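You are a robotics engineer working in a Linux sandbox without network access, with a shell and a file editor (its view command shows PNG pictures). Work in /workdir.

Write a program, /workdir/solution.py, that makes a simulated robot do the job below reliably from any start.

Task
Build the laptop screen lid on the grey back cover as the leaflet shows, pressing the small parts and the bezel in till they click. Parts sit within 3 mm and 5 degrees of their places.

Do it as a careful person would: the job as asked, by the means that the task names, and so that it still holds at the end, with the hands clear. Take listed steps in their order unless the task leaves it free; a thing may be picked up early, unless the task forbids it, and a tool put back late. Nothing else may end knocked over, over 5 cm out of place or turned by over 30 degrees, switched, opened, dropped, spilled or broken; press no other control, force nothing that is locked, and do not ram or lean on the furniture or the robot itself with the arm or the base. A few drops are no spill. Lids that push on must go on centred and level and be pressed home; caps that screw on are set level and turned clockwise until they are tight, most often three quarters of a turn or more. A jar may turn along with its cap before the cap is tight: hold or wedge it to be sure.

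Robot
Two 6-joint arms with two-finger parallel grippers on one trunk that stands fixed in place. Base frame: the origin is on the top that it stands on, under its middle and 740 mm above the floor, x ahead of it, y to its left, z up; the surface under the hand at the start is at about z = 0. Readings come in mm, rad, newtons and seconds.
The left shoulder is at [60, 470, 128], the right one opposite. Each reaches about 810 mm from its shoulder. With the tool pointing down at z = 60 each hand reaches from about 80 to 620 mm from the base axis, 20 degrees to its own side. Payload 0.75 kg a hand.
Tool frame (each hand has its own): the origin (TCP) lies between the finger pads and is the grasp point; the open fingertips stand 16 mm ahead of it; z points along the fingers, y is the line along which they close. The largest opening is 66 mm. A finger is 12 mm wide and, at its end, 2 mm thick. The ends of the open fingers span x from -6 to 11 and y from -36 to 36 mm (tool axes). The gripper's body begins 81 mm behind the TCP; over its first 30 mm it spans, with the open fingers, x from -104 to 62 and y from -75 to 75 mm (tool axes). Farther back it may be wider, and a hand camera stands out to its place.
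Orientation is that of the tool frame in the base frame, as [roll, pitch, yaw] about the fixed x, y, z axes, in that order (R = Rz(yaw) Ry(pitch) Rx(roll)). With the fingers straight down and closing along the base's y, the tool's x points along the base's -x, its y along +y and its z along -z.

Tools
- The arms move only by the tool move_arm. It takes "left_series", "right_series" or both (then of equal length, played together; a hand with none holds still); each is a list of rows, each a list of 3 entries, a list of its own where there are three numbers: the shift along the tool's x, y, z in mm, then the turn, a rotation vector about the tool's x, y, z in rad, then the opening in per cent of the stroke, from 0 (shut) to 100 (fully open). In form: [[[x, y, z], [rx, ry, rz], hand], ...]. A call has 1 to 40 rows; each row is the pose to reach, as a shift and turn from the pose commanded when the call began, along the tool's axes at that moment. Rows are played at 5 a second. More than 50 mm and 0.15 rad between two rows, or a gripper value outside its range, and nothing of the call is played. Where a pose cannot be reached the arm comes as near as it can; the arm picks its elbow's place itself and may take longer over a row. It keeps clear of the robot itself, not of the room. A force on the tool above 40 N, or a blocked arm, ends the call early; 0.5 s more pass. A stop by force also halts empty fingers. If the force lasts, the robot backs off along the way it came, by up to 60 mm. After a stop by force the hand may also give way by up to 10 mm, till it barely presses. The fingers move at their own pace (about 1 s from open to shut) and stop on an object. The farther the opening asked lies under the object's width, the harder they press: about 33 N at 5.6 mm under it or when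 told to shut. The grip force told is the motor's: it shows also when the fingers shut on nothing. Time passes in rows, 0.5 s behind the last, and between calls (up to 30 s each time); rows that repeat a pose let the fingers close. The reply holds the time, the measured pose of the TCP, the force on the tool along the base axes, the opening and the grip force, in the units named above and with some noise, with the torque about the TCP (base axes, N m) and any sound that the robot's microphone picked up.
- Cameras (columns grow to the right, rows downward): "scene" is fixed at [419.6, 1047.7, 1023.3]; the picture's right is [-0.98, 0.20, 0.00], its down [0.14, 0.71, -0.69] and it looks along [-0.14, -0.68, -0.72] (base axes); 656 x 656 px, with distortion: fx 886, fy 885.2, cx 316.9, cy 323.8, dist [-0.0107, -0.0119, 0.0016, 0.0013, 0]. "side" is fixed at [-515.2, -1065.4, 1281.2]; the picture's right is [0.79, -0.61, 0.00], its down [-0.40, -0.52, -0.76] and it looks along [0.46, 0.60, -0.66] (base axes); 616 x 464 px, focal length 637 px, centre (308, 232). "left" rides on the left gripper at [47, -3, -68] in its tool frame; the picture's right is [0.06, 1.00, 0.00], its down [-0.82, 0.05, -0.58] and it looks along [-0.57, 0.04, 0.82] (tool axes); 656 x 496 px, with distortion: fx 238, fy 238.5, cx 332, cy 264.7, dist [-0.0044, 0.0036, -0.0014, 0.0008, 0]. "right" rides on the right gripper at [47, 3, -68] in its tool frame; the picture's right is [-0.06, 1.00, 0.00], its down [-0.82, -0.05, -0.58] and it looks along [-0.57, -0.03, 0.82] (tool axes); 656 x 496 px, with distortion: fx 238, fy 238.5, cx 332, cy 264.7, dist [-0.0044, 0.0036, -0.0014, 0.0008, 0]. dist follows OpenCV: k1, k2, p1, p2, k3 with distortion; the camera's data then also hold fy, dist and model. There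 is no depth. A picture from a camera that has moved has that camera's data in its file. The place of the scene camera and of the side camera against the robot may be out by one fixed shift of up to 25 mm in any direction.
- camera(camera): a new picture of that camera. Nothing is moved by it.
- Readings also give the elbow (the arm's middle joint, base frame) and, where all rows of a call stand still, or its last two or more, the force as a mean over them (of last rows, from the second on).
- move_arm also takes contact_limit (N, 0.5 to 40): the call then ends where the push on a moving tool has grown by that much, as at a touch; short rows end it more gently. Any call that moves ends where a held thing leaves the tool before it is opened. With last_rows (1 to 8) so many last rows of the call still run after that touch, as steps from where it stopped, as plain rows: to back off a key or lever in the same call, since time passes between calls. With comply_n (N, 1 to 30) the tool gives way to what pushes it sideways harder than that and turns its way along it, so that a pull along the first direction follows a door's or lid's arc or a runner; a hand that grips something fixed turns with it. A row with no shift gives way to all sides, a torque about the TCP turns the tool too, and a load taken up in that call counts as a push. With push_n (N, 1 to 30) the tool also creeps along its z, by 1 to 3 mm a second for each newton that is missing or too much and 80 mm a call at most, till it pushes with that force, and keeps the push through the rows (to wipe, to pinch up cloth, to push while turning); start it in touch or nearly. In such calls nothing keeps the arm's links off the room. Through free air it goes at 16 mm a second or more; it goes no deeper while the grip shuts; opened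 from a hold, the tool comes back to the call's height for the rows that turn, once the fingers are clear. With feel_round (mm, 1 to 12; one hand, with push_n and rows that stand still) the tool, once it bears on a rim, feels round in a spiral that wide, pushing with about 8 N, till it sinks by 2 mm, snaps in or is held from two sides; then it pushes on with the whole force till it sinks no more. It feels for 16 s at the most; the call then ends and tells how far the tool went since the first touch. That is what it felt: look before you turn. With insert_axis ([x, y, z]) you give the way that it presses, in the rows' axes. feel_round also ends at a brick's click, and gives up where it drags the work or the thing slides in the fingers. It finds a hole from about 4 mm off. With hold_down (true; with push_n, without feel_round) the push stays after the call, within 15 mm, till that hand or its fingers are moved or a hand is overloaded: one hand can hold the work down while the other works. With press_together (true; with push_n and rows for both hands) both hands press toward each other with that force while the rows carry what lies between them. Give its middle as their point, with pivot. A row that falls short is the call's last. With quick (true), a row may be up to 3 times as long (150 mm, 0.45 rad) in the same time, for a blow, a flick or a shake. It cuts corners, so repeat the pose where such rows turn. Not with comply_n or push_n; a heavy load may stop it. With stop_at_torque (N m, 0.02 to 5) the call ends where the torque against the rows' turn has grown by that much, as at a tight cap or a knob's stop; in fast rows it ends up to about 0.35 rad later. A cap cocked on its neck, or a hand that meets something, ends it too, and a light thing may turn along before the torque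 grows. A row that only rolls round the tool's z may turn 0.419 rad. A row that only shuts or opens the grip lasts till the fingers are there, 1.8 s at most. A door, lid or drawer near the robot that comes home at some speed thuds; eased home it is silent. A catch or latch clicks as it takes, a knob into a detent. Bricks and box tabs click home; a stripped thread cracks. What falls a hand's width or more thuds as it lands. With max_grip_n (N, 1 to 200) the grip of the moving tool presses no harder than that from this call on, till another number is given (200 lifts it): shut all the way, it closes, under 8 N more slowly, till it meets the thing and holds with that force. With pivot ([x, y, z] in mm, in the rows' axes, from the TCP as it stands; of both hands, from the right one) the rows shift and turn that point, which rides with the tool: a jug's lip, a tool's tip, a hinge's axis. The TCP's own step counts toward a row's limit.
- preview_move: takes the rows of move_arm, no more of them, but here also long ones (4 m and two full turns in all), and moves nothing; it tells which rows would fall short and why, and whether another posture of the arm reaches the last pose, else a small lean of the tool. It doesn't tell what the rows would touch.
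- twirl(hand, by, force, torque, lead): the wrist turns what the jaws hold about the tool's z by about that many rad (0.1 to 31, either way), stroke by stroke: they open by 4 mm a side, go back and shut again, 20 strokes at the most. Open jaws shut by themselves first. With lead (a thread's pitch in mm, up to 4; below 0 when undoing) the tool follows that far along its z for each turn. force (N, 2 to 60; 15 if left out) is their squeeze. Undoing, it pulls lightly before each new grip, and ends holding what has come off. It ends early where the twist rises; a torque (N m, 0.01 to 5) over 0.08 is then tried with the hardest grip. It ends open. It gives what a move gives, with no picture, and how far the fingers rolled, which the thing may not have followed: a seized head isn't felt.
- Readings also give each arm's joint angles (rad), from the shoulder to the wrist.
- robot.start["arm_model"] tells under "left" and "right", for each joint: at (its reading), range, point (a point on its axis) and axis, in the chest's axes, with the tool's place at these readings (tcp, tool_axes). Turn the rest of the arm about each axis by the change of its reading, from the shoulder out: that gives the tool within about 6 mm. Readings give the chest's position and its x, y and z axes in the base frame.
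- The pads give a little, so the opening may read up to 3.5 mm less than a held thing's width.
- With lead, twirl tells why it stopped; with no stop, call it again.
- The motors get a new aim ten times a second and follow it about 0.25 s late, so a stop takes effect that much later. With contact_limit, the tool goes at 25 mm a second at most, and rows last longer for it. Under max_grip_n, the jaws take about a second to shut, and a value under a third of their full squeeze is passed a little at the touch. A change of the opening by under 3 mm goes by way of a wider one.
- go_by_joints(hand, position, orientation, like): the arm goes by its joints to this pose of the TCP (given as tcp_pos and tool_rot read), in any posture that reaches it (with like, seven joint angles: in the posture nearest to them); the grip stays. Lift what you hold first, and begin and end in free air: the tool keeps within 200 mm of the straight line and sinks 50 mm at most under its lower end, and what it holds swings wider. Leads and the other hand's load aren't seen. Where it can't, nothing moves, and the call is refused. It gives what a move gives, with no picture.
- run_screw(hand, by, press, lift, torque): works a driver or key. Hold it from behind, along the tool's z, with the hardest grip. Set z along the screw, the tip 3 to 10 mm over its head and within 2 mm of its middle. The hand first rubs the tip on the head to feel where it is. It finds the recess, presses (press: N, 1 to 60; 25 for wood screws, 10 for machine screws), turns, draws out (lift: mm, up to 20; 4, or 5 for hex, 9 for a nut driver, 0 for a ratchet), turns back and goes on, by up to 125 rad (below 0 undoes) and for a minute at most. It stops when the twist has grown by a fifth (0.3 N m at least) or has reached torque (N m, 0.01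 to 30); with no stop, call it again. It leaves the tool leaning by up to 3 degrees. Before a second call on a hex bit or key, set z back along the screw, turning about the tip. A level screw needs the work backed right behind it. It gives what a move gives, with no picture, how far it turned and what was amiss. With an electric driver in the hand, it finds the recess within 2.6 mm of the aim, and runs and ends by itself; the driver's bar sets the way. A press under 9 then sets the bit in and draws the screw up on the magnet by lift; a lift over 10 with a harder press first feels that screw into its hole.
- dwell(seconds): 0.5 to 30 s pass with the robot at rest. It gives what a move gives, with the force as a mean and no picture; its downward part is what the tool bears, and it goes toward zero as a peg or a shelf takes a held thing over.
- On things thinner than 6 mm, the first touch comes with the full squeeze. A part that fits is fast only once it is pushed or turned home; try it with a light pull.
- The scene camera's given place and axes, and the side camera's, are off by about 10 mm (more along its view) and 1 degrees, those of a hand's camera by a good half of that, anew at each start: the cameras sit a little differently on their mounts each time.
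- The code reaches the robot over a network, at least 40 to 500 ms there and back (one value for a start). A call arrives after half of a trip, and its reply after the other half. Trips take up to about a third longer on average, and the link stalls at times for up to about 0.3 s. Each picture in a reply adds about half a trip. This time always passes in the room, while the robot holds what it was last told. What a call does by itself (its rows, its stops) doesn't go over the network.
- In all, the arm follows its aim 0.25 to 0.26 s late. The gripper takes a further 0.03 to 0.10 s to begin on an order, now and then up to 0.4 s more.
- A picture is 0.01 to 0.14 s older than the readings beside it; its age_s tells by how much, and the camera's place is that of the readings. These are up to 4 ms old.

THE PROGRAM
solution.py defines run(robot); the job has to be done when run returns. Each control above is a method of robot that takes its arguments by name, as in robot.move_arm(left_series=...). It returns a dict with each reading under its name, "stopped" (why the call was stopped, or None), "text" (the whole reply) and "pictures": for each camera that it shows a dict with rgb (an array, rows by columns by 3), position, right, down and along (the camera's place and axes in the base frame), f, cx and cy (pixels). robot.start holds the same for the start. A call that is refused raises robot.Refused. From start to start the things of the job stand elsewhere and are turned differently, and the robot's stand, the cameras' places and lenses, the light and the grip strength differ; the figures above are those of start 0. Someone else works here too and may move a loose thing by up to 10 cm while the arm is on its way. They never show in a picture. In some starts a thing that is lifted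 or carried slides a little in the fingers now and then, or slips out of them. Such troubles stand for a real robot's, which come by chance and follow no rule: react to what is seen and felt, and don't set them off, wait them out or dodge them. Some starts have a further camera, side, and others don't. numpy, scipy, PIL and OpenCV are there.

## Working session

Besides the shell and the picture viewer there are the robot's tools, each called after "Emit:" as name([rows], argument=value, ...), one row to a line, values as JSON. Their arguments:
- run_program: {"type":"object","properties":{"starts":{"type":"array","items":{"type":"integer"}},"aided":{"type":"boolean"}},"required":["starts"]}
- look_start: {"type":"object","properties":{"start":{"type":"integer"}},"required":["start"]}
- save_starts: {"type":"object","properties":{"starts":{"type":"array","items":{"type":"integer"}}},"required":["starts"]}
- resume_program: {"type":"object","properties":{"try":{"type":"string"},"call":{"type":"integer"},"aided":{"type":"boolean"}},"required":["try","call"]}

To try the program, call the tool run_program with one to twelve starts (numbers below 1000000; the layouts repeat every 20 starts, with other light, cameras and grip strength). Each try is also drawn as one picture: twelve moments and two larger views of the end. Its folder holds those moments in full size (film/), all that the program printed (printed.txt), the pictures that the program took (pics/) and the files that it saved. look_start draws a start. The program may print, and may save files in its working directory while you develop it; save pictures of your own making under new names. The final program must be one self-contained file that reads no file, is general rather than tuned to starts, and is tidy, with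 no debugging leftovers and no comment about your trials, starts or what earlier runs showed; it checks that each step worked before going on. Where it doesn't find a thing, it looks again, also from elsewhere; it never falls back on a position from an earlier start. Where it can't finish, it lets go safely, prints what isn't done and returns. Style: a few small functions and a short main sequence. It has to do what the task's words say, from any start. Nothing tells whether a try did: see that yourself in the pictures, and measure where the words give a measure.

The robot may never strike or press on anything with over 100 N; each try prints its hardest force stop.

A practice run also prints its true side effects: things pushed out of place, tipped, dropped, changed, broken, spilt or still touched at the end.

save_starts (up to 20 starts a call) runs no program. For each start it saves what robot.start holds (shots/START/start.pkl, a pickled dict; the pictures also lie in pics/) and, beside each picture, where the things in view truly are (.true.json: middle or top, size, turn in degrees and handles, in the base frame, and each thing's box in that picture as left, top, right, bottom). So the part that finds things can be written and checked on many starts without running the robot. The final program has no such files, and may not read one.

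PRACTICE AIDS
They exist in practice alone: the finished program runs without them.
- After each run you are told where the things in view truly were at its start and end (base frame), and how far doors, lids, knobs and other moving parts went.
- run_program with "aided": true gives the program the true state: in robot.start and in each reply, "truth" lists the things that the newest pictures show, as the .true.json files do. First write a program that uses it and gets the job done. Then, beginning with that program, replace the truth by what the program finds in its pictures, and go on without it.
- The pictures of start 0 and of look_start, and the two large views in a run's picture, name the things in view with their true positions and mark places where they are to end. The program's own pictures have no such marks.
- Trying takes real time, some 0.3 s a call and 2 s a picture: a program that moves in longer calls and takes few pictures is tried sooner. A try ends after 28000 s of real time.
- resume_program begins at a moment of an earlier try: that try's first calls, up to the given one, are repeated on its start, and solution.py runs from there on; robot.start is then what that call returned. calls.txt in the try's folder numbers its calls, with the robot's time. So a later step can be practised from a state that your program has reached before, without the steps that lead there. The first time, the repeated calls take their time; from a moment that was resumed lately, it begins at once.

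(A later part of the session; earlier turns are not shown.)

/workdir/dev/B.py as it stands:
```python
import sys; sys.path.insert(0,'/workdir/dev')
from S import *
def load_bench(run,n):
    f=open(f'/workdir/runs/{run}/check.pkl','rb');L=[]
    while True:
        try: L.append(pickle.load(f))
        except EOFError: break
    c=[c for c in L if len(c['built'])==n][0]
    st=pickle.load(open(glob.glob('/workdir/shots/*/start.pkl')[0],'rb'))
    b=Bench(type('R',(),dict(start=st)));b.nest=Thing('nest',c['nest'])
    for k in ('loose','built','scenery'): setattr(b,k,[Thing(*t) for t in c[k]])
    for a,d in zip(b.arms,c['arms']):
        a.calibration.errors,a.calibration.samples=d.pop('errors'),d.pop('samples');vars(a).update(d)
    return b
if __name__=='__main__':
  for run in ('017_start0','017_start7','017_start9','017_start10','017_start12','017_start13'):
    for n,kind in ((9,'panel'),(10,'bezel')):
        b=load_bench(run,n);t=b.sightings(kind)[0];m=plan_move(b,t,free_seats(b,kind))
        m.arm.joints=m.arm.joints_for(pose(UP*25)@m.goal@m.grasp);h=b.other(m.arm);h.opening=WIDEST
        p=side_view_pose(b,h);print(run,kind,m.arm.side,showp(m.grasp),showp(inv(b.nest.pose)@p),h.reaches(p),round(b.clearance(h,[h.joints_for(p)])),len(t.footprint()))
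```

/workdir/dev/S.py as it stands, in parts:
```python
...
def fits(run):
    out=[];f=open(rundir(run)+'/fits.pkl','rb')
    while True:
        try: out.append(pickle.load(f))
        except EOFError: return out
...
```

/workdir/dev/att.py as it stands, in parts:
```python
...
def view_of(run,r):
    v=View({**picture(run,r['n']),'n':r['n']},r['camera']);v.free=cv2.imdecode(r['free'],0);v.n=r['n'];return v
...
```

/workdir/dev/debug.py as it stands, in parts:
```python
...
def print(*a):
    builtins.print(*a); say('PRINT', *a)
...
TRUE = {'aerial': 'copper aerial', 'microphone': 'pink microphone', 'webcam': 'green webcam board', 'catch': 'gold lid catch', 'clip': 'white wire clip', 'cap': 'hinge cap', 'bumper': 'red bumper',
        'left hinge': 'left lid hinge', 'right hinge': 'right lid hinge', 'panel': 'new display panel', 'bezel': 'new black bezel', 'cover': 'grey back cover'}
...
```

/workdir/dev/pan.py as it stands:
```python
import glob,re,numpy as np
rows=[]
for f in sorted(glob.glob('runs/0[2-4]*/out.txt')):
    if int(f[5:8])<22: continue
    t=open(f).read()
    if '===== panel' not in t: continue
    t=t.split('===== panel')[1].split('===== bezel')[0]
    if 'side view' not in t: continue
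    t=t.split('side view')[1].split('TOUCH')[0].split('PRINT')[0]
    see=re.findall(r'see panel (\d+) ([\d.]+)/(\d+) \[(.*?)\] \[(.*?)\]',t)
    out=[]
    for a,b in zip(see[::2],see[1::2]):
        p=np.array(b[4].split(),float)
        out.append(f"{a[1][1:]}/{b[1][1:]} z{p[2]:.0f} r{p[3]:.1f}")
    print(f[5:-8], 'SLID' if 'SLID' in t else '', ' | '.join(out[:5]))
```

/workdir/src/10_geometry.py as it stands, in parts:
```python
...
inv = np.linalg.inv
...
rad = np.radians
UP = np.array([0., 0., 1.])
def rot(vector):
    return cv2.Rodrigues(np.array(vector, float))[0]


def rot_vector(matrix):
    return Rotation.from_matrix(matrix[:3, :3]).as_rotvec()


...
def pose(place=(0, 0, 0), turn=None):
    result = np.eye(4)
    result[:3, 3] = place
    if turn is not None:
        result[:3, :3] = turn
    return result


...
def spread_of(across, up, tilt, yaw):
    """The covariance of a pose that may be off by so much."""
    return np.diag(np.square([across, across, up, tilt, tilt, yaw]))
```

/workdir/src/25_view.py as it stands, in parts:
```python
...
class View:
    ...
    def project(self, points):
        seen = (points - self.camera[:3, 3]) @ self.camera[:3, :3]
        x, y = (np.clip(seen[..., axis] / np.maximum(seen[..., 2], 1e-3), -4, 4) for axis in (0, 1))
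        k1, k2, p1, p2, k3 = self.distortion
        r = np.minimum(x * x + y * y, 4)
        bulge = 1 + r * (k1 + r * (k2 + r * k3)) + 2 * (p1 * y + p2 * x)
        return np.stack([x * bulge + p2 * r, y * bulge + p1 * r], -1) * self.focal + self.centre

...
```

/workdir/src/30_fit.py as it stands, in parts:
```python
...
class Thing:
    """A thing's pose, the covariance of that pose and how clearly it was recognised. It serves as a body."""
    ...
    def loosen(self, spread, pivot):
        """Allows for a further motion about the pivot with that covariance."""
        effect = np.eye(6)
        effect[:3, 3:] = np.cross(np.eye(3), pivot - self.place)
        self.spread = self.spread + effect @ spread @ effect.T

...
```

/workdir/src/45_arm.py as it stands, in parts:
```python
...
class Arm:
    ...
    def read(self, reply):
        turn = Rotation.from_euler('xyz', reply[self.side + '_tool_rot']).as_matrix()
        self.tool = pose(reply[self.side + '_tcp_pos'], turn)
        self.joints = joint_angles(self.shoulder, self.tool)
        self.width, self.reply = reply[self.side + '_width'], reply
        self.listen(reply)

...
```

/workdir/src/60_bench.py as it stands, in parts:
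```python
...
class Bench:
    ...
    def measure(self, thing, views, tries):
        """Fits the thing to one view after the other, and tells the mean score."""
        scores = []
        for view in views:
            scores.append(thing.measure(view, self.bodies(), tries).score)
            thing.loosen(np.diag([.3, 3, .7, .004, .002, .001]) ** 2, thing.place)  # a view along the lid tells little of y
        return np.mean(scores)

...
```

```bash
cd /workdir && grep -n "def nudge" -A6 src/10_geometry.py; grep -n "def difference" -A5 src/10_geometry.py; cat > dev/pan2.py <<'E'
from B import *
import re
def pairs(run):
    t=open(f'/workdir/runs/{run}/out.txt').read().split('===== panel')[1].split('===== bezel')[0]
    F=fits(run);out=[];seen=set()
    for seg in t.split('side view')[1:]:
        seg=seg.split('TOUCH')[0].split('PRINT')[0]
        see=re.findall(r'see panel (\d+) ([\d.]+)/(\d+) \[(.*?)\] \[(.*?)\]',seg)
        for a,b in zip(see[::2],see[1::2]):
            if a[0] in seen or int(b[0])!=int(a[0])+1: continue
            seen.add(a[0])
            ea,eb=[[e for e in F if e['n']==int(x[0]) and e['label']=='panel'][0] for x in (a,b)]
            side=[e for e in F if e['n']==int(a[0]) and e['label']=='fix']
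            d=np.array(a[3].split(),float);d[3:]=rad(d[3:]);T=ea['bodies'][0][1]
            prior=pose(T[:3,3]-d[:3],rot(-d[3:])@T[:3,:3])
            tr=re.search(r'\[%s .*TRUE panel \[(.*?)\] tilt (\d+) \[(.*?)\]'%b[0],seg)
            out.append((view_of(run,ea),view_of(run,eb),prior,side[0]['side'] if side else 'left',tr and ' '.join(tr.groups())))
    return out
def go(b,views,prior,tips,give,tries):
    t=Thing('panel',prior,spread_of(.05,.05,.001,.001));axes=np.kron(np.eye(2),tips[:3,:3])*give
    t.loosen(axes@axes.T,tips[:3,3]);b.loose=[x for x in b.loose if x.kind!='panel']+[t]
    t0=time.time();s=b.measure(t,views,tries);dt=time.time()-t0
    return s,t,dt
for run in sys.argv[1:]:
    b=load_bench(run,9)
    for va,vb,prior,side,tr in pairs(run)[:9 if run=='040_start3' else 3]:
        tips=va.camera@inv(b.arms[side=='right'].mount);o=[]
        for views,give,tries in (([va,vb],[1.5,.5,.5,.03,.03,.012],3),([vb,va],[4,2,4,.04,.04,.02],12),([vb,va,vb],[4,2,4,.04,.04,.02],12)):
            s,t,dt=go(b,views,prior,tips,give,tries)
            o.append(f"{s:.2f} "+' '.join(f'{x:5.1f}' for x in np.r_[(inv(b.nest.pose)@t.pose)[:3,3],np.degrees(rot_vector((inv(b.nest.pose)@t.pose)[:3,:3]))]))
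        print(run[4:],va.n,' | '.join(o),f'{dt:.1f}s',tr or '',flush=True)
E
cd dev; (OMP_NUM_THREADS=1 python3 pan2.py 040_start3 034_start126 034_start153 036_start210 040_start1 > /tmp/a.txt 2>&1 &) ; OMP_NUM_THREADS=1 python3 pan2.py 025_start109 028_start129 025_start137 024_start95 040_start10 036_start215 024_start89; sleep 5; cat /tmp/a.txt
```

```text
45:def nudge(step, pivot):
46-    """The motion that turns by step[3:] about the pivot and shifts by step[:3]."""
47-    turn = rot(step[3:])
48-    return pose(pivot + step[:3] - turn @ pivot, turn)
49-
50-
51-def difference(goal, now):
51:def difference(goal, now):
52-    """The step that nudges the pose now, about its own origin, to the goal."""
53-    return np.r_[goal[:3, 3] - now[:3, 3], rot_vector(goal[:3, :3] @ now[:3, :3].T)]
54-
55-
56-def yaw_of(frame):
start109 322 0.40   2.4   0.3  37.7  -0.8   0.3  -1.6 | 0.40   6.3  -0.2  39.4  -1.4   3.3  -1.4 | 0.47   6.2  -0.3  39.3  -1.5   3.4  -1.4 1.7s  2.  1. 11.  0.  0.  0. 18 11.0, 81.0
start109 327 0.46   0.4  -0.1  17.4   0.4   1.2   0.3 | 0.70   0.9  -1.7  18.7   0.2   4.4   1.4 | 0.72   0.7  -0.4  18.6   0.5   4.4   1.4 1.7s  2.  0. 11.  0.  0.  1. 5 11.0, 47.0
start109 335 0.45   3.0   0.9  18.5  -0.4  -0.8   0.3 | 0.71   3.3  -0.9  19.8  -0.4   2.4   1.3 | 0.74   3.2   0.8  19.5  -0.2   2.3   1.3 1.7s  5.  1. 13.  0.  0.  1. 3 13.0, 47.0
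start129 318 0.36   2.3   2.4  31.1   1.6  -0.8  -1.1 | 0.74  -1.6   2.0  32.8   0.6  14.8   0.3 | 0.77  -1.4   2.1  32.9   0.5  14.9   0.3 1.5s  2.  2. 11.  0.  0.  0. 15 11.0, 76.0
start129 323 0.63   3.5  -0.3  17.2   1.2   0.9  -0.1 | 0.78   2.5  -1.0  14.7   0.0   1.9   0.5 | 0.79   2.5  -0.1  14.7   0.2   2.0   0.6 1.2s  3.  0. 11.  0.  0.  1. 2 11.0, 39.0
start129 327 0.52   4.6  -0.4  18.7   0.2   0.4  -0.6 | 0.76   3.1  -1.4  16.5  -1.3   0.8   0.5 | 0.78   3.0  -0.5  16.4  -1.1   0.8   0.6 1.4s  3. -1. 11.  0.  0.  1. 2 11.0, 43.0
start137 358 0.74   2.4  -1.6  34.3  -0.4   0.7  -0.4 | 0.71   2.3   0.6  35.0  -0.5   0.7  -0.5 | 0.69   2.6  -2.0  34.4  -0.5   0.7  -0.5 1.5s  3. -1. 31.  0.  0.  0. 1 31.0, 57.0
start137 367 0.73   2.8   0.1  19.8  -0.4  -0.6  -0.1 | 0.73   2.9   1.2  19.8  -0.4  -0.8  -0.2 | 0.70   3.0  -0.2  20.0  -0.4  -0.8  -0.2 1.5s  3.  1. 18.  0.  0.  0. 1 18.0, 42.0
start137 375 0.73   2.3   1.1  20.0  -0.2  -0.4   0.1 | 0.74   2.5   2.0  19.8  -0.2  -0.4   0.0 | 0.69   2.5   0.8  20.1  -0.2  -0.3   0.0 1.5s  2.  2. 18.  0.  0.  0. 0 18.0, 42.0
start95 436 0.66  -0.2   1.6  34.0   0.1  -0.4  -0.5 | 0.59   2.8   0.0  37.2  -0.6  -0.3  -0.3 | 0.60   2.8   0.9  38.1  -0.8  -0.3  -0.3 1.1s  0.  1. 33.  0.  0.  0. 0 33.0, 57.0
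start95 445 0.69   2.2  -0.3  20.7  -0.1   0.2  -0.1 | 0.70   2.2  -1.3  21.4  -0.2   0.1  -0.0 | 0.70   2.1  -0.3  20.8  -0.0   0.1  -0.0 1.2s  3. -1. 19.  0.  0.  0. 1 19.0, 44.0
start95 451 0.72   3.8  -1.6  20.5  -0.5  -0.1  -0.1 | 0.72   3.6  -2.7  21.1  -0.7  -0.2  -0.1 | 0.73   3.7  -1.5  20.6  -0.4  -0.2  -0.1 1.2s  4. -2. 19.  0.  0.  0. 1 19.0, 44.0
start10 333 0.83   2.2   1.8  31.7   0.7   0.2  -0.2 | 0.83   2.3   1.1  32.1   0.6   0.2  -0.2 | 0.83   2.2   1.8  31.7   0.7   0.2  -0.2 1.4s  2.  1. 29.  0.  0.  0. 1 29.0, 56.0
start10 337 0.87   2.5  -0.8  18.3  -0.5  -0.1   0.4 | 0.83   2.2  -0.6  18.8  -0.6  -0.1   0.4 | 0.82   2.6  -0.8  18.6  -0.3  -0.2   0.3 1.1s  4. -2. 18.  0.  0.  0. 0 18.0, 41.0
start10 343 0.72   4.3  -2.4  20.0  -0.8  -0.6   0.3 | 0.71   5.5  -1.3  20.2  -0.7  -0.7  -0.5 | 0.75   5.5  -2.0  20.5  -0.4  -0.7  -0.5 1.1s  5. -2. 20.  0.  0.  0. 0 20.0, 44.0
start215 429 0.51   3.1   0.2  36.5  -2.7  -1.6  -0.5 | 0.81   2.7   0.8  26.6   0.8   0.5   0.7 | 0.81   2.9   1.7  26.5   0.8   0.5   0.8 1.1s  4.  1. 23.  0.  0.  1. 1 23.0, 52.0
start215 438 0.79   3.9  -0.6  15.8  -0.4   0.8   0.3 | 0.81   3.3  -1.8  16.0  -0.7   1.0   0.3 | 0.81   3.8  -0.6  15.5  -0.5   1.1   0.4 1.5s  4. -1. 11.  0.  0.  1. 2 11.0, 41.0
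start215 446 0.81   2.6  -1.3  21.3  -0.7   0.0  -0.1 | 0.83   2.5  -2.9  21.9  -1.0  -0.0  -0.1 | 0.81   2.5  -1.3  21.3  -0.7   0.0  -0.1 1.1s  3. -1. 18.  0.  0.  0. 1 18.0, 46.0
start89 332 0.39   3.0   2.5  36.8   0.5  -0.9  -1.5 | 0.73  -0.0   2.1  37.0   0.5  18.2   0.5 | 0.77  -0.1   2.5  37.4   0.5  18.3   0.5 1.1s  4.  2. 10.  0.  0.  0. 19 10.0, 84.0
start89 338 0.73   2.7   0.2  18.1  -0.1   0.3  -0.4 | 0.76   2.6  -0.8  18.2  -0.3   0.4  -0.4 | 0.77   2.8   0.2  18.1  -0.0   0.5  -0.4 1.1s  3.  0. 16.  0.  0. -1. 1 16.0, 41.0
start89 343 0.73   2.9  -0.4  18.9  -0.8   0.5  -0.1 | 0.76   2.8  -1.9  19.3  -1.1   0.5  -0.1 | 0.76   2.9  -0.4  18.9  -0.8   0.5  -0.1 1.1s  3. -1. 15.  0.  0.  0. 1 15.0, 44.0
start3 402 0.46  -0.3   1.1  38.2  -2.3  -2.2  -0.7 | 0.74   1.4   1.6  28.8   1.3   0.1   1.0 | 0.77   1.6   2.5  28.0   1.5   0.1   1.0 1.9s  1.  2. 24.  0.  0.  1. 2 24.0, 54.0
start3 407 0.61   4.2  -1.0  19.6   0.5  -1.6  -0.1 | 0.74   4.9  -2.6  18.1  -0.9   2.1   0.7 | 0.76   4.9  -1.1  17.7  -0.7   2.2   0.8 1.9s  5. -1. 11.  0.  0.  1. 3 11.0, 45.0
start3 412 0.63   1.8  -0.5  21.4  -0.9  -2.7  -0.9 | 0.76   2.4  -2.5  19.9  -2.1   0.9  -0.2 | 0.78   2.7  -0.6  19.2  -1.9   1.0  -0.1 1.7s  3.  0. 11.  0.  0.  0. 3 11.0, 48.0
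start3 417 0.73   6.3  -1.0  22.6  -1.0  -1.7   0.9 | 0.70   6.3  -2.6  23.2  -0.9  -1.5   0.8 | 0.74   6.4  -1.0  22.9  -0.8  -1.3   0.9 1.7s  5. -1. 11.  0.  0.  1. 2 11.0, 45.0
start3 420 0.61   2.2  -0.3  18.7   1.3  -2.0  -0.7 | 0.76   2.7  -2.3  17.1  -0.2   1.9   0.3 | 0.76   3.0  -0.3  16.5   0.1   2.0   0.4 1.1s  3.  0. 11.  0.  0.  0. 2 11.0, 42.0
start3 427 0.72   5.9  -0.5  21.6  -1.1  -3.0   0.7 | 0.70   5.6  -2.0  22.1  -1.0  -3.0   0.7 | 0.74   5.8  -0.5  21.8  -1.0  -2.9   0.8 1.1s  4.  0. 11.  0.  0.  1. 2 11.0, 42.0
start3 433 0.61   1.5   0.1  18.7   0.4  -2.3  -0.7 | 0.70   2.4   3.9  16.9  -1.1   1.1   0.2 | 0.73   2.0   0.2  16.4  -0.7   1.1   0.3 1.3s  1.  0. 11.  0.  0.  0. 2 11.0, 42.0
start3 461 0.61  -5.2  -2.5  38.1  -4.1   0.5  -0.0 | 0.86   0.8   0.4  23.7   1.5  -0.7  -0.1 | 0.84   0.8   0.8  24.0   1.5  -0.7  -0.0 1.1s  0.  0. 19.  0.  0.  0. 1 19.0, 49.0
start3 470 0.69  -0.9  -0.7  22.2  -2.6  -1.8  -0.7 | 0.89   6.5   0.2  13.8   0.3  -1.5  -0.7 | 0.87   6.5   0.7  14.1   0.4  -1.5  -0.7 1.5s  6.  0. 11.  0.  0. -1. 1 11.0, 38.0
start126 370 0.65   2.2   0.2  37.2  -2.0  -0.2  -0.2 | 0.63   8.6   1.9  30.1   1.2  -3.7  -0.6 | 0.65   8.5   2.0  30.3   1.2  -3.8  -0.6 1.1s  5.  2. 13.  0.  0.  0. 4 13.0, 56.0
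start126 379 0.71  -0.7  -1.3  21.7  -2.8  -0.9  -0.6 | 0.82   5.5   0.4  12.8   0.0  -1.5  -0.4 | 0.80   5.7   0.0  13.4  -0.1  -1.7  -0.4 1.2s  6. -1. 11.  0.  0. -1. 2 11.0, 38.0
start126 387 0.63   1.0  -1.1  23.0  -2.4  -0.8  -1.4 | 0.74   7.5   0.7  14.1   0.3  -1.8  -1.3 | 0.75   7.6  -0.0  14.4   0.4  -1.8  -1.3 1.1s  8. -1. 11.  0.  0. -1. 2 11.0, 40.0
start153 358 0.43   5.0  -0.4  37.3  -0.5   7.5   1.1 | 0.54   6.6   0.8  31.4   2.1  -4.2   0.3 | 0.61   6.6   0.8  31.6   2.2  -4.3   0.3 1.1s  1.  2. 11.  0.  0.  0. 4 11.0, 52.0
start153 367 0.57   8.1  -0.3  23.2  -0.5  -1.8  -0.1 | 0.83   3.0   0.5  12.4   0.1   0.2   0.1 | 0.83   3.0   0.9  12.2   0.3   0.3   0.1 1.2s  2.  1. 12.  0.  0.  0. 0 12.0, 34.0
start153 371 0.72   3.2   0.1  14.1   1.5   0.7   0.2 | 0.83   3.4  -0.5  12.6  -0.2   0.2   0.0 | 0.83   3.3  -0.0  12.0   0.2   0.3   0.0 1.2s  2.  0. 12.  0.  0.  0. 0 12.0, 34.0
start210 328 0.61   2.8   1.5  37.4  -2.9   0.7   0.4 | 0.78   3.4   2.5  29.4   0.0  -0.8  -0.0 | 0.78   3.3   3.5  29.4   0.0  -0.7  -0.0 1.3s  3.  3. 28.  0.  0.  0. 1 28.0, 52.0
start210 332 0.74   3.8   0.5  14.6   0.5  -1.6  -0.4 | 0.76   4.1   0.1  14.5   0.5  -1.8  -0.6 | 0.78   3.9   0.5  14.6   0.6  -1.8  -0.6 1.4s  4.  0. 11.  0.  0.  0. 1 11.0, 39.0
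start210 340 0.77   3.7  -0.2  15.7   0.8  -0.0   0.3 | 0.74   3.7   0.7  15.0   0.8   0.0   0.2 | 0.76   4.0  -0.2  15.6   0.7  -0.1   0.2 1.4s  4. -1. 13.  0.  0.  0. 1 13.0, 41.0
start1 382 0.87   0.5   1.8  33.0   0.6  -0.0   0.1 | 0.85   0.3   0.0  33.1   0.5   0.0   0.1 | 0.85   0.5   1.8  33.0   0.6  -0.1   0.1 1.4s  1.  1. 31.  0.  0.  0. 1 31.0, 56.0
start1 389 0.86   3.6  -0.6  18.9   0.1  -0.8  -0.1 | 0.85   3.5  -1.8  19.0   0.1  -0.9  -0.1 | 0.85   3.6  -0.6  19.1   0.2  -1.0  -0.1 1.4s  4. -2. 17.  0.  0.  0. 1 17.0, 42.0
```

```bash
cd /workdir && sed -e "s/===== bezel/===== cap/; s/===== panel/===== bezel/g; s/see panel/see bezel/" dev/pan.py > dev/bez.py && python3 dev/bez.py | awk '{print}' | cut -c1-130 > /tmp/bez.txt; wc -l /tmp/bez.txt; python3 - <<'E'
import re
for l in open('/tmp/bez.txt'):
    s=[(float(a),float(b)) for a,b in re.findall(r'(\.\d\d)/(\.\d\d)',l)]
    if s and (min(min(x) for x in s)<.55 or len(s)>4): print(l.rstrip())
import numpy as np
S=np.array([(float(a),float(b)) for a,b in re.findall(r'(\.\d\d)/(\.\d\d)',open('/tmp/bez.txt').read())]);print(np.percentile(S,[5,25,50,75],axis=0))
E
cat runs/02[2-9]_*/printed.txt runs/03[0-7]_*/printed.txt runs/040*/printed.txt | grep bezel | sort | uniq -c
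```

```text
79 /tmp/bez.txt
022_start82  .85/.53 z33 r-0.2 | .68/.49 z18 r1.0 | .71/.65 z18 r0.1 | .72/.49 z17 r0.7
022_start83  .85/.48 z31 r0.3 | .62/.54 z18 r0.1
024_start101  .79/.76 z32 r0.1 | .64/.65 z15 r0.9 | .60/.56 z18 r1.1 | .64/.72 z17 r1.0 | .62/.58 z16 r0.5
024_start103  .84/.65 z33 r-0.5 | .75/.57 z18 r0.2 | .75/.55 z18 r0.5 | .70/.53 z16 r-0.0
024_start90  .49/.23 z31 r0.8 | .63/.29 z31 r-1.1 | .48/.38 z22 r2.2 | .43/.36 z23 r2.7 | .39/.46 z17 r0.7
024_start92  .84/.61 z33 r-0.2 | .60/.54 z13 r0.3 | .70/.51 z16 r0.4
024_start93  .83/.72 z30 r-0.2 | .72/.55 z16 r1.2 | .71/.52 z14 r1.1 | .66/.67 z19 r-0.3 | .48/.55 z16 r0.4
024_start95  .61/.68 z32 r0.5 | .78/.56 z17 r-0.7 | .54/.61 z17 r-0.2
024_start96  .88/.61 z34 r-0.2 | .55/.38 z16 r1.1 | .63/.67 z18 r1.0 | .69/.59 z16 r0.9
024_start99  .82/.60 z26 r-0.8 | .57/.51 z16 r-0.5 | .73/.56 z18 r0.4 | .67/.54 z16 r0.2
025_start102  .83/.57 z34 r0.0 | .65/.72 z16 r-0.4 | .45/.71 z16 r0.8
025_start104  .91/.56 z33 r0.7 | .58/.72 z12 r0.9 | .45/.63 z18 r0.6 | .60/.68 z15 r-0.3
025_start106  .80/.68 z33 r-0.3 | .74/.76 z14 r-0.5 | .49/.74 z14 r-0.1
025_start107  .88/.74 z33 r-0.4 | .75/.50 z14 r0.1 | .63/.70 z14 r0.1
025_start108  .81/.75 z33 r-0.6 | .76/.72 z12 r-0.1 | .65/.74 z13 r0.9 | .52/.69 z13 r0.8
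025_start111  .84/.65 z35 r-0.4 | .65/.73 z15 r0.3 | .47/.71 z18 r0.1 | .50/.75 z17 r0.2
025_start137  .83/.67 z32 r-0.0 | .68/.59 z17 r1.2 | .54/.68 z17 r0.8
028_start120  .75/.50 z31 r-0.6 | .57/.76 z15 r-0.6
028_start125  .86/.76 z33 r0.2 | .78/.47 z15 r0.9 | .45/.62 z17 r1.1
028_start129  .83/.73 z33 r-0.4 | .75/.67 z14 r-0.3 | .44/.78 z16 r0.9 | .56/.80 z16 r0.5 | .52/.81 z18 r0.6
028_start133  .76/.70 z32 r-0.6 | .69/.69 z14 r0.4 | .45/.68 z15 r0.5
028_start134  .86/.54 z33 r-0.3 | .56/.74 z15 r0.2
028_start135  .82/.66 z33 r-0.4 | .67/.63 z15 r0.8 | .61/.63 z17 r0.5 | .40/.59 z17 r0.3 | .55/.61 z16 r0.5
034_start128  .79/.71 z31 r-0.4 | .72/.61 z12 r-0.4 | .51/.74 z15 r-0.1 | .54/.62 z15 r0.4
034_start139  .85/.70 z32 r0.3 | .71/.50 z14 r0.7 | .50/.56 z18 r0.1
034_start141  .83/.69 z31 r0.9 | .69/.63 z15 r0.6 | .35/.69 z16 r0.5 | .62/.64 z16 r1.2
034_start153  .85/.70 z32 r-0.9 | .70/.77 z14 r-0.0 | .55/.63 z15 r0.7 | .70/.67 z17 r0.5 | .61/.76 z15 r0.6
034_start157  .83/.67 z33 r-0.0 | .67/.70 z17 r1.1 | .57/.69 z17 r0.6 | .50/.66 z18 r0.6
036_start210  .82/.59 z32 r0.0 | .65/.67 z13 r-0.2 | .44/.59 z15 r0.1
036_start213  .81/.42 z32 r-0.2 | .41/.73 z14 r0.7 | .50/.68 z12 r-0.2 | .60/.58 z14 r0.7 | .51/.65 z13 r0.7
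036_start216  .78/.60 z33 r-0.8 | .63/.73 z14 r0.4 | .51/.69 z16 r-0.1
036_start218  .84/.59 z34 r-0.3 | .61/.68 z16 r0.3 | .52/.59 z16 r-0.0
036_start235  .84/.77 z34 r0.3 | .77/.54 z13 r0.4 | .72/.69 z14 r-0.1
040_start1  .73/.65 z34 r-0.4 | .66/.60 z13 r0.9 | .54/.68 z17 r1.1
040_start3  .82/.72 z32 r-0.4 | .77/.63 z16 r-0.1 | .49/.60 z16 r1.3
[[0.48 0.5 ]
 [0.61 0.59]
 [0.7  0.66]
 [0.79 0.71]]
      1 not fitted: aerial, microphone, webcam, catch, clip, clip, panel, bezel, cap, cap, bumper, bumper
      1 not fitted: clip, panel, bezel, cap, cap, bumper, bumper
      3 not fitted: panel, bezel, cap, cap, bumper, bumper
      1 not fitted: webcam, catch, clip, clip, panel, bezel, cap, cap, bumper, bumper
      1 the bezel could not be lined up
      1 the bezel did not click
      1 the bezel does not sit in its seat
      1 the bezel is not in the fingers as it should be
      3 the bezel is not where it was seen
      1 the bezel stands proud of its seat
```

```bash
cd /workdir && diff -q <(cat src/80_handling.py) dev/src_037/80_handling.py; grep -n "views\[1:\]" src/*.py; sed -n 1,60p src/50_search.py; cat dev/ed.py; ls dev/att*; cat dev/att.py | head -40 | cut -c1-200
```

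```text
Files /dev/fd/63 and dev/src_037/80_handling.py differ
# ---------------------------------------------------------------- searching pictures for things

ANY = (-180, 180)
# hue (degrees), saturation and brightness against the ground, and the least score of a sighting
LOOKS = {
    'left hinge': (ANY, (0, .3), (-.6, 9), .2), 'right hinge': (ANY, (0, .3), (-.6, 9), .2),
    'aerial': ((5, 62), (.2, 1), ANY, .2), 'microphone': ((-50, -7.5), (.3, 1), ANY, .25),
    'webcam': (ANY, (0, 1), ANY, .28), 'catch': ((28, 66), (.22, 1), ANY, .3),
    'clip': (ANY, (0, .2), (.15, 9), .43), 'cap': (ANY, (0, .55), (-9, -.1), .36),
    'bumper': ((-7.5, 11), (.35, 1), ANY, .2),
    'long bar': (ANY, (0, .22), (.1, 9), .2), 'short bar': (ANY, (0, .22), (.1, 9), .42),
}
TOPPLED_LOOKS = {**LOOKS, 'aerial': (*LOOKS['cap'][:3], .4), 'clip': (*LOOKS['clip'][:3], .5),
                 'webcam': ((95, 180), (.15, 1), ANY, .28)}


class TopView:
    """A view as from straight above: rows run along x and columns along y, scale mm apart, at one height.

    Cells that the fingers or the hiding bodies cover are not free.
    """

    def __init__(self, view, height, scale, hiding):
        eye, ray = view.camera[:3, 3], view.rays(view.centre[None] * [1, .8])[0]
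        above = max(eye[2] - height, 40)
        half = min(1.15 * above, 400)
        self.scale, self.corner = scale, np.r_[eye[:2] + ray[:2] * above / max(-ray[2], .3) - half, height]
        self.cells = np.indices((int(2 * half / scale),) * 2).transpose(1, 2, 0)
        self.places = self.corner + self.cells @ np.eye(2, 3) * scale
        pixels = view.project(self.places).astype('f4')
        blurred = cv2.GaussianBlur(view.smooth, (0, 0), .35 * scale * view.focal[0] / above)
        self.rgb = cv2.remap(blurred, pixels, None, cv2.INTER_LINEAR, borderMode=cv2.BORDER_REPLICATE)
        self.free = cv2.erode(cv2.remap(view.free, pixels, None, cv2.INTER_NEAREST), np.ones((3, 3), 'u1'))
        for shape, frame in hiding:
            for low, high in zip(shape.low - [4, 4, 0], shape.high + [4, 4, 0]):
                rays = carry(frame, list(itertools.product(*zip(low, high)))) - eye
                shadow = (eye + rays * above / np.maximum(-rays[:, 2:], 5) - self.corner) / scale
                cv2.fillConvexPoly(self.free, cv2.convexHull(shadow[:, 1::-1].round().astype('i4')), 0)
        slopes = cv2.Sobel(self.rgb, -1, 0, 1) + 1j * cv2.Sobel(self.rgb, -1, 1, 0)
        edges = np.square(slopes / (self.rgb.mean(2, keepdims=True) + 25)).sum(2)
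        # complex numbers whose size tells how clear an edge is, and whose angle is twice its normal's
        self.edges = edges / (abs(edges) + .35) * self.free

    def clutter(self):
        """The cells where edges meet at an angle: things have corners, the borders of mats run straight."""
        real, imaginary, size = (cv2.blur(part, (11, 11)) for part in (self.edges.real, self.edges.imag, abs(self.edges)))
        return size - np.hypot(real, imaginary) > .1

    def contrasts(self):
        """For each cell: how clearly it stands out from the ground round it (0 to 1), and how much brighter it is."""
        neutral = 255 * (self.cells.sum(2, keepdims=True) % 2)
        ground = cv2.medianBlur(np.where(self.free[..., None], self.rgb, neutral).astype('u1'), 41)
        change = np.log((self.rgb + 15) / (ground.astype('f4') + 15))
        brightness = change.mean(2)
        contrast = np.hypot(brightness, 1.5 * norm(change - brightness[..., None], axis=2))
        return np.clip((contrast - .07) / .14, 0, 1) * self.free, brightness


@functools.lru_cache(None)
def outline(kind, scale, rolls=0):
import glob
def _f(f): return glob.glob(f'/workdir/src/{f}*')[0] if '/' not in f else f
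def sub(f,a,b,n=1):
    f=_f(f); s=open(f).read(); assert s.count(a)>=1 and (n==0 or s.count(a)==1),(f,a,s.count(a)); open(f,'w').write(s.replace(a,b))
def between(f,a,b,new):
    f=_f(f); s=open(f).read(); i=s.index(a); j=s.index(b,i) if b else len(s); open(f,'w').write(s[:i]+new+s[j:])
dev/att.py
dev/att2.pkl
dev/att2.py
dev/att3.py
dev/att4.py
dev/att5.py
from B import *
def recs(run):
    f=open(f'/workdir/runs/{run}/att.pkl','rb');L=[]
    while True:
        try: L.append(pickle.load(f))
        except EOFError: return L
def view_of(run,r):
    v=View({**picture(run,r['n']),'n':r['n']},r['camera']);v.free=cv2.imdecode(r['free'],0);v.n=r['n'];return v
RUNS=[d.split('/')[-1] for d in sorted(glob.glob('/workdir/runs/038_*'))]
if __name__=='__main__':
    rows=[]
    for run in RUNS:
        L=[r for r in recs(run) if r['label']=='hover'];K=[r for i,r in enumerate(L) if i and r['k']!=L[i-1]['k']]
        if len(K)<6: continue
        row=[]
        for r in K[:6]:
            v=view_of(run,r);c=v.project(r['pose'][:3,3][None]+[0,0,4])[0]
            im=cv2.getRectSubPix(np.ascontiguousarray(v.rgb).astype('u1'),(110,60),tuple(c));im=cv2.resize((255*(im/255)**.6).astype('u1'),None,fx=2,fy=2,interpolation=cv2.INTER_CUBIC)
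            cv2.putText(im,f"{run[9:]} k{r['k']}",(3,12),0,.45,(255,255,0),1);row.append(im)
        rows.append(np.hstack(row))
    cv2.imwrite('/workdir/view/v.png',np.vstack(rows)[:,:,::-1])
```

```bash
cd /workdir/dev && cat > cop.py <<'E'
from B import *
R=[]
for d in sorted(glob.glob('/workdir/runs/0[234]*/fits.pkl')):
    run=d.split('/')[-2]
    if int(run[:3])<24 or run[:3]=='038': continue
    try:
        F=[e for e in fits(run) if e['label']=='aerial' and e['bodies'][0][1][2,3]<3 and e['camera'][2,3]>95]
        seen=set()
        for e in F:
            if e['n'] in seen: continue
            seen.add(e['n']);v=view_of(run,e);c=v.project(e['bodies'][0][1][:3,3]+6*UP)
            p=cv2.getRectSubPix(v.smooth,(15,15),tuple(c));R.append((round(float((p[...,0]/(p[...,2]+10)).max()),2),run,e['n']))
    except Exception as x: print(run,repr(x)[:60])
R.sort();print(len(R));print(R[:40])
E
OMP_NUM_THREADS=1 timeout 200 python3 cop.py
```

```text
258
[(0.49, '036_start235', 159), (0.51, '028_start132', 109), (0.53, '034_start156', 130), (0.56, '024_start95', 158), (0.59, '036_start215', 176), (0.76, '039_start18', 179), (0.76, '039_start18', 181), (0.76, '040_start8', 229), (0.77, '039_start18', 199), (0.77, '039_start18', 216), (0.77, '039_start18', 268), (0.77, '039_start18', 285), (0.77, '039_start18', 287), (0.77, '039_start18', 302), (0.77, '039_start18', 304), (0.78, '039_start18', 214), (0.78, '039_start18', 233), (0.78, '039_start18', 235), (0.78, '039_start18', 250), (0.78, '039_start18', 252), (0.78, '039_start18', 270), (0.79, '039_start18', 197), (0.79, '039_start18', 321), (0.79, '039_start8', 184), (0.79, '039_start8', 219), (0.85, '039_start8', 100), (0.86, '039_start18', 326), (0.86, '040_start18', 200), (0.87, '039_start18', 323), (0.87, '039_start8',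 236), (0.88, '039_start8', 258), (0.88, '040_start18', 203), (0.89, '025_start108', 141), (0.89, '040_start8', 212), (0.91, '040_start8', 231), (0.92, '039_start18', 62), (0.92, '039_start8', 221), (0.94, '036_start214', 170), (0.95, '039_start18', 104), (0.95, '039_start18', 338)]
```

```bash
cd /workdir/dev && sed -i 's/print(R\[:40\])/print(R[40:62])/' cop.py && OMP_NUM_THREADS=1 timeout 200 python3 cop.py; cd ..; grep -hE "^\[(159) .*(PRINT|see aerial)" runs/036_start235/out.txt | cut -c1-100;  grep -hE "^\[(141) .*(PRINT|see aerial)" runs/025_start108/out.txt | cut -c1-100; grep -hE "^\[(170) .*(PRINT|see aerial)" runs/036_start214/out.txt | cut -c1-100
```

```text
258
[(0.96, '040_start18', 467), (0.98, '040_start8', 247), (0.99, '040_start18', 385), (1.0, '040_start18', 357), (1.0, '040_start18', 411), (1.01, '040_start18', 383), (1.04, '039_start8', 140), (1.04, '039_start8', 147), (1.04, '039_start8', 149), (1.04, '039_start8', 212), (1.05, '039_start8', 138), (1.05, '039_start8', 201), (1.05, '039_start8', 203), (1.05, '039_start8', 210), (1.14, '040_start8', 214), (1.16, '039_start18', 101), (1.16, '039_start8', 186), (1.28, '036_start201', 171), (1.29, '039_start18', 343), (1.4, '039_start18', 340), (1.44, '036_start201', 175), (1.49, '039_start18', 86)]
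[159 372s]  see aerial 159 0.10/12 [-5.5 -1.2 -0.   0.  -0.   0.5] [ 126.  -366.4   -0.1    0.    -0
[159 372s] PRINT the aerial is not where it was seen
[141 364s]  see aerial 141 0.00/0 [ 0.2 -2.4  0.   0.   0.   0.2] [-186.4  266.5   -0.    -0.    -0.
[141 364s] PRINT the aerial is not where it was seen
[170 379s]  see aerial 170 0.00/0 [ 0.4  2.4  0.   0.  -0.  -0.4] [-182.6 -121.    -0.     0.     0.
[170 379s] PRINT the aerial is not where it was seen
```

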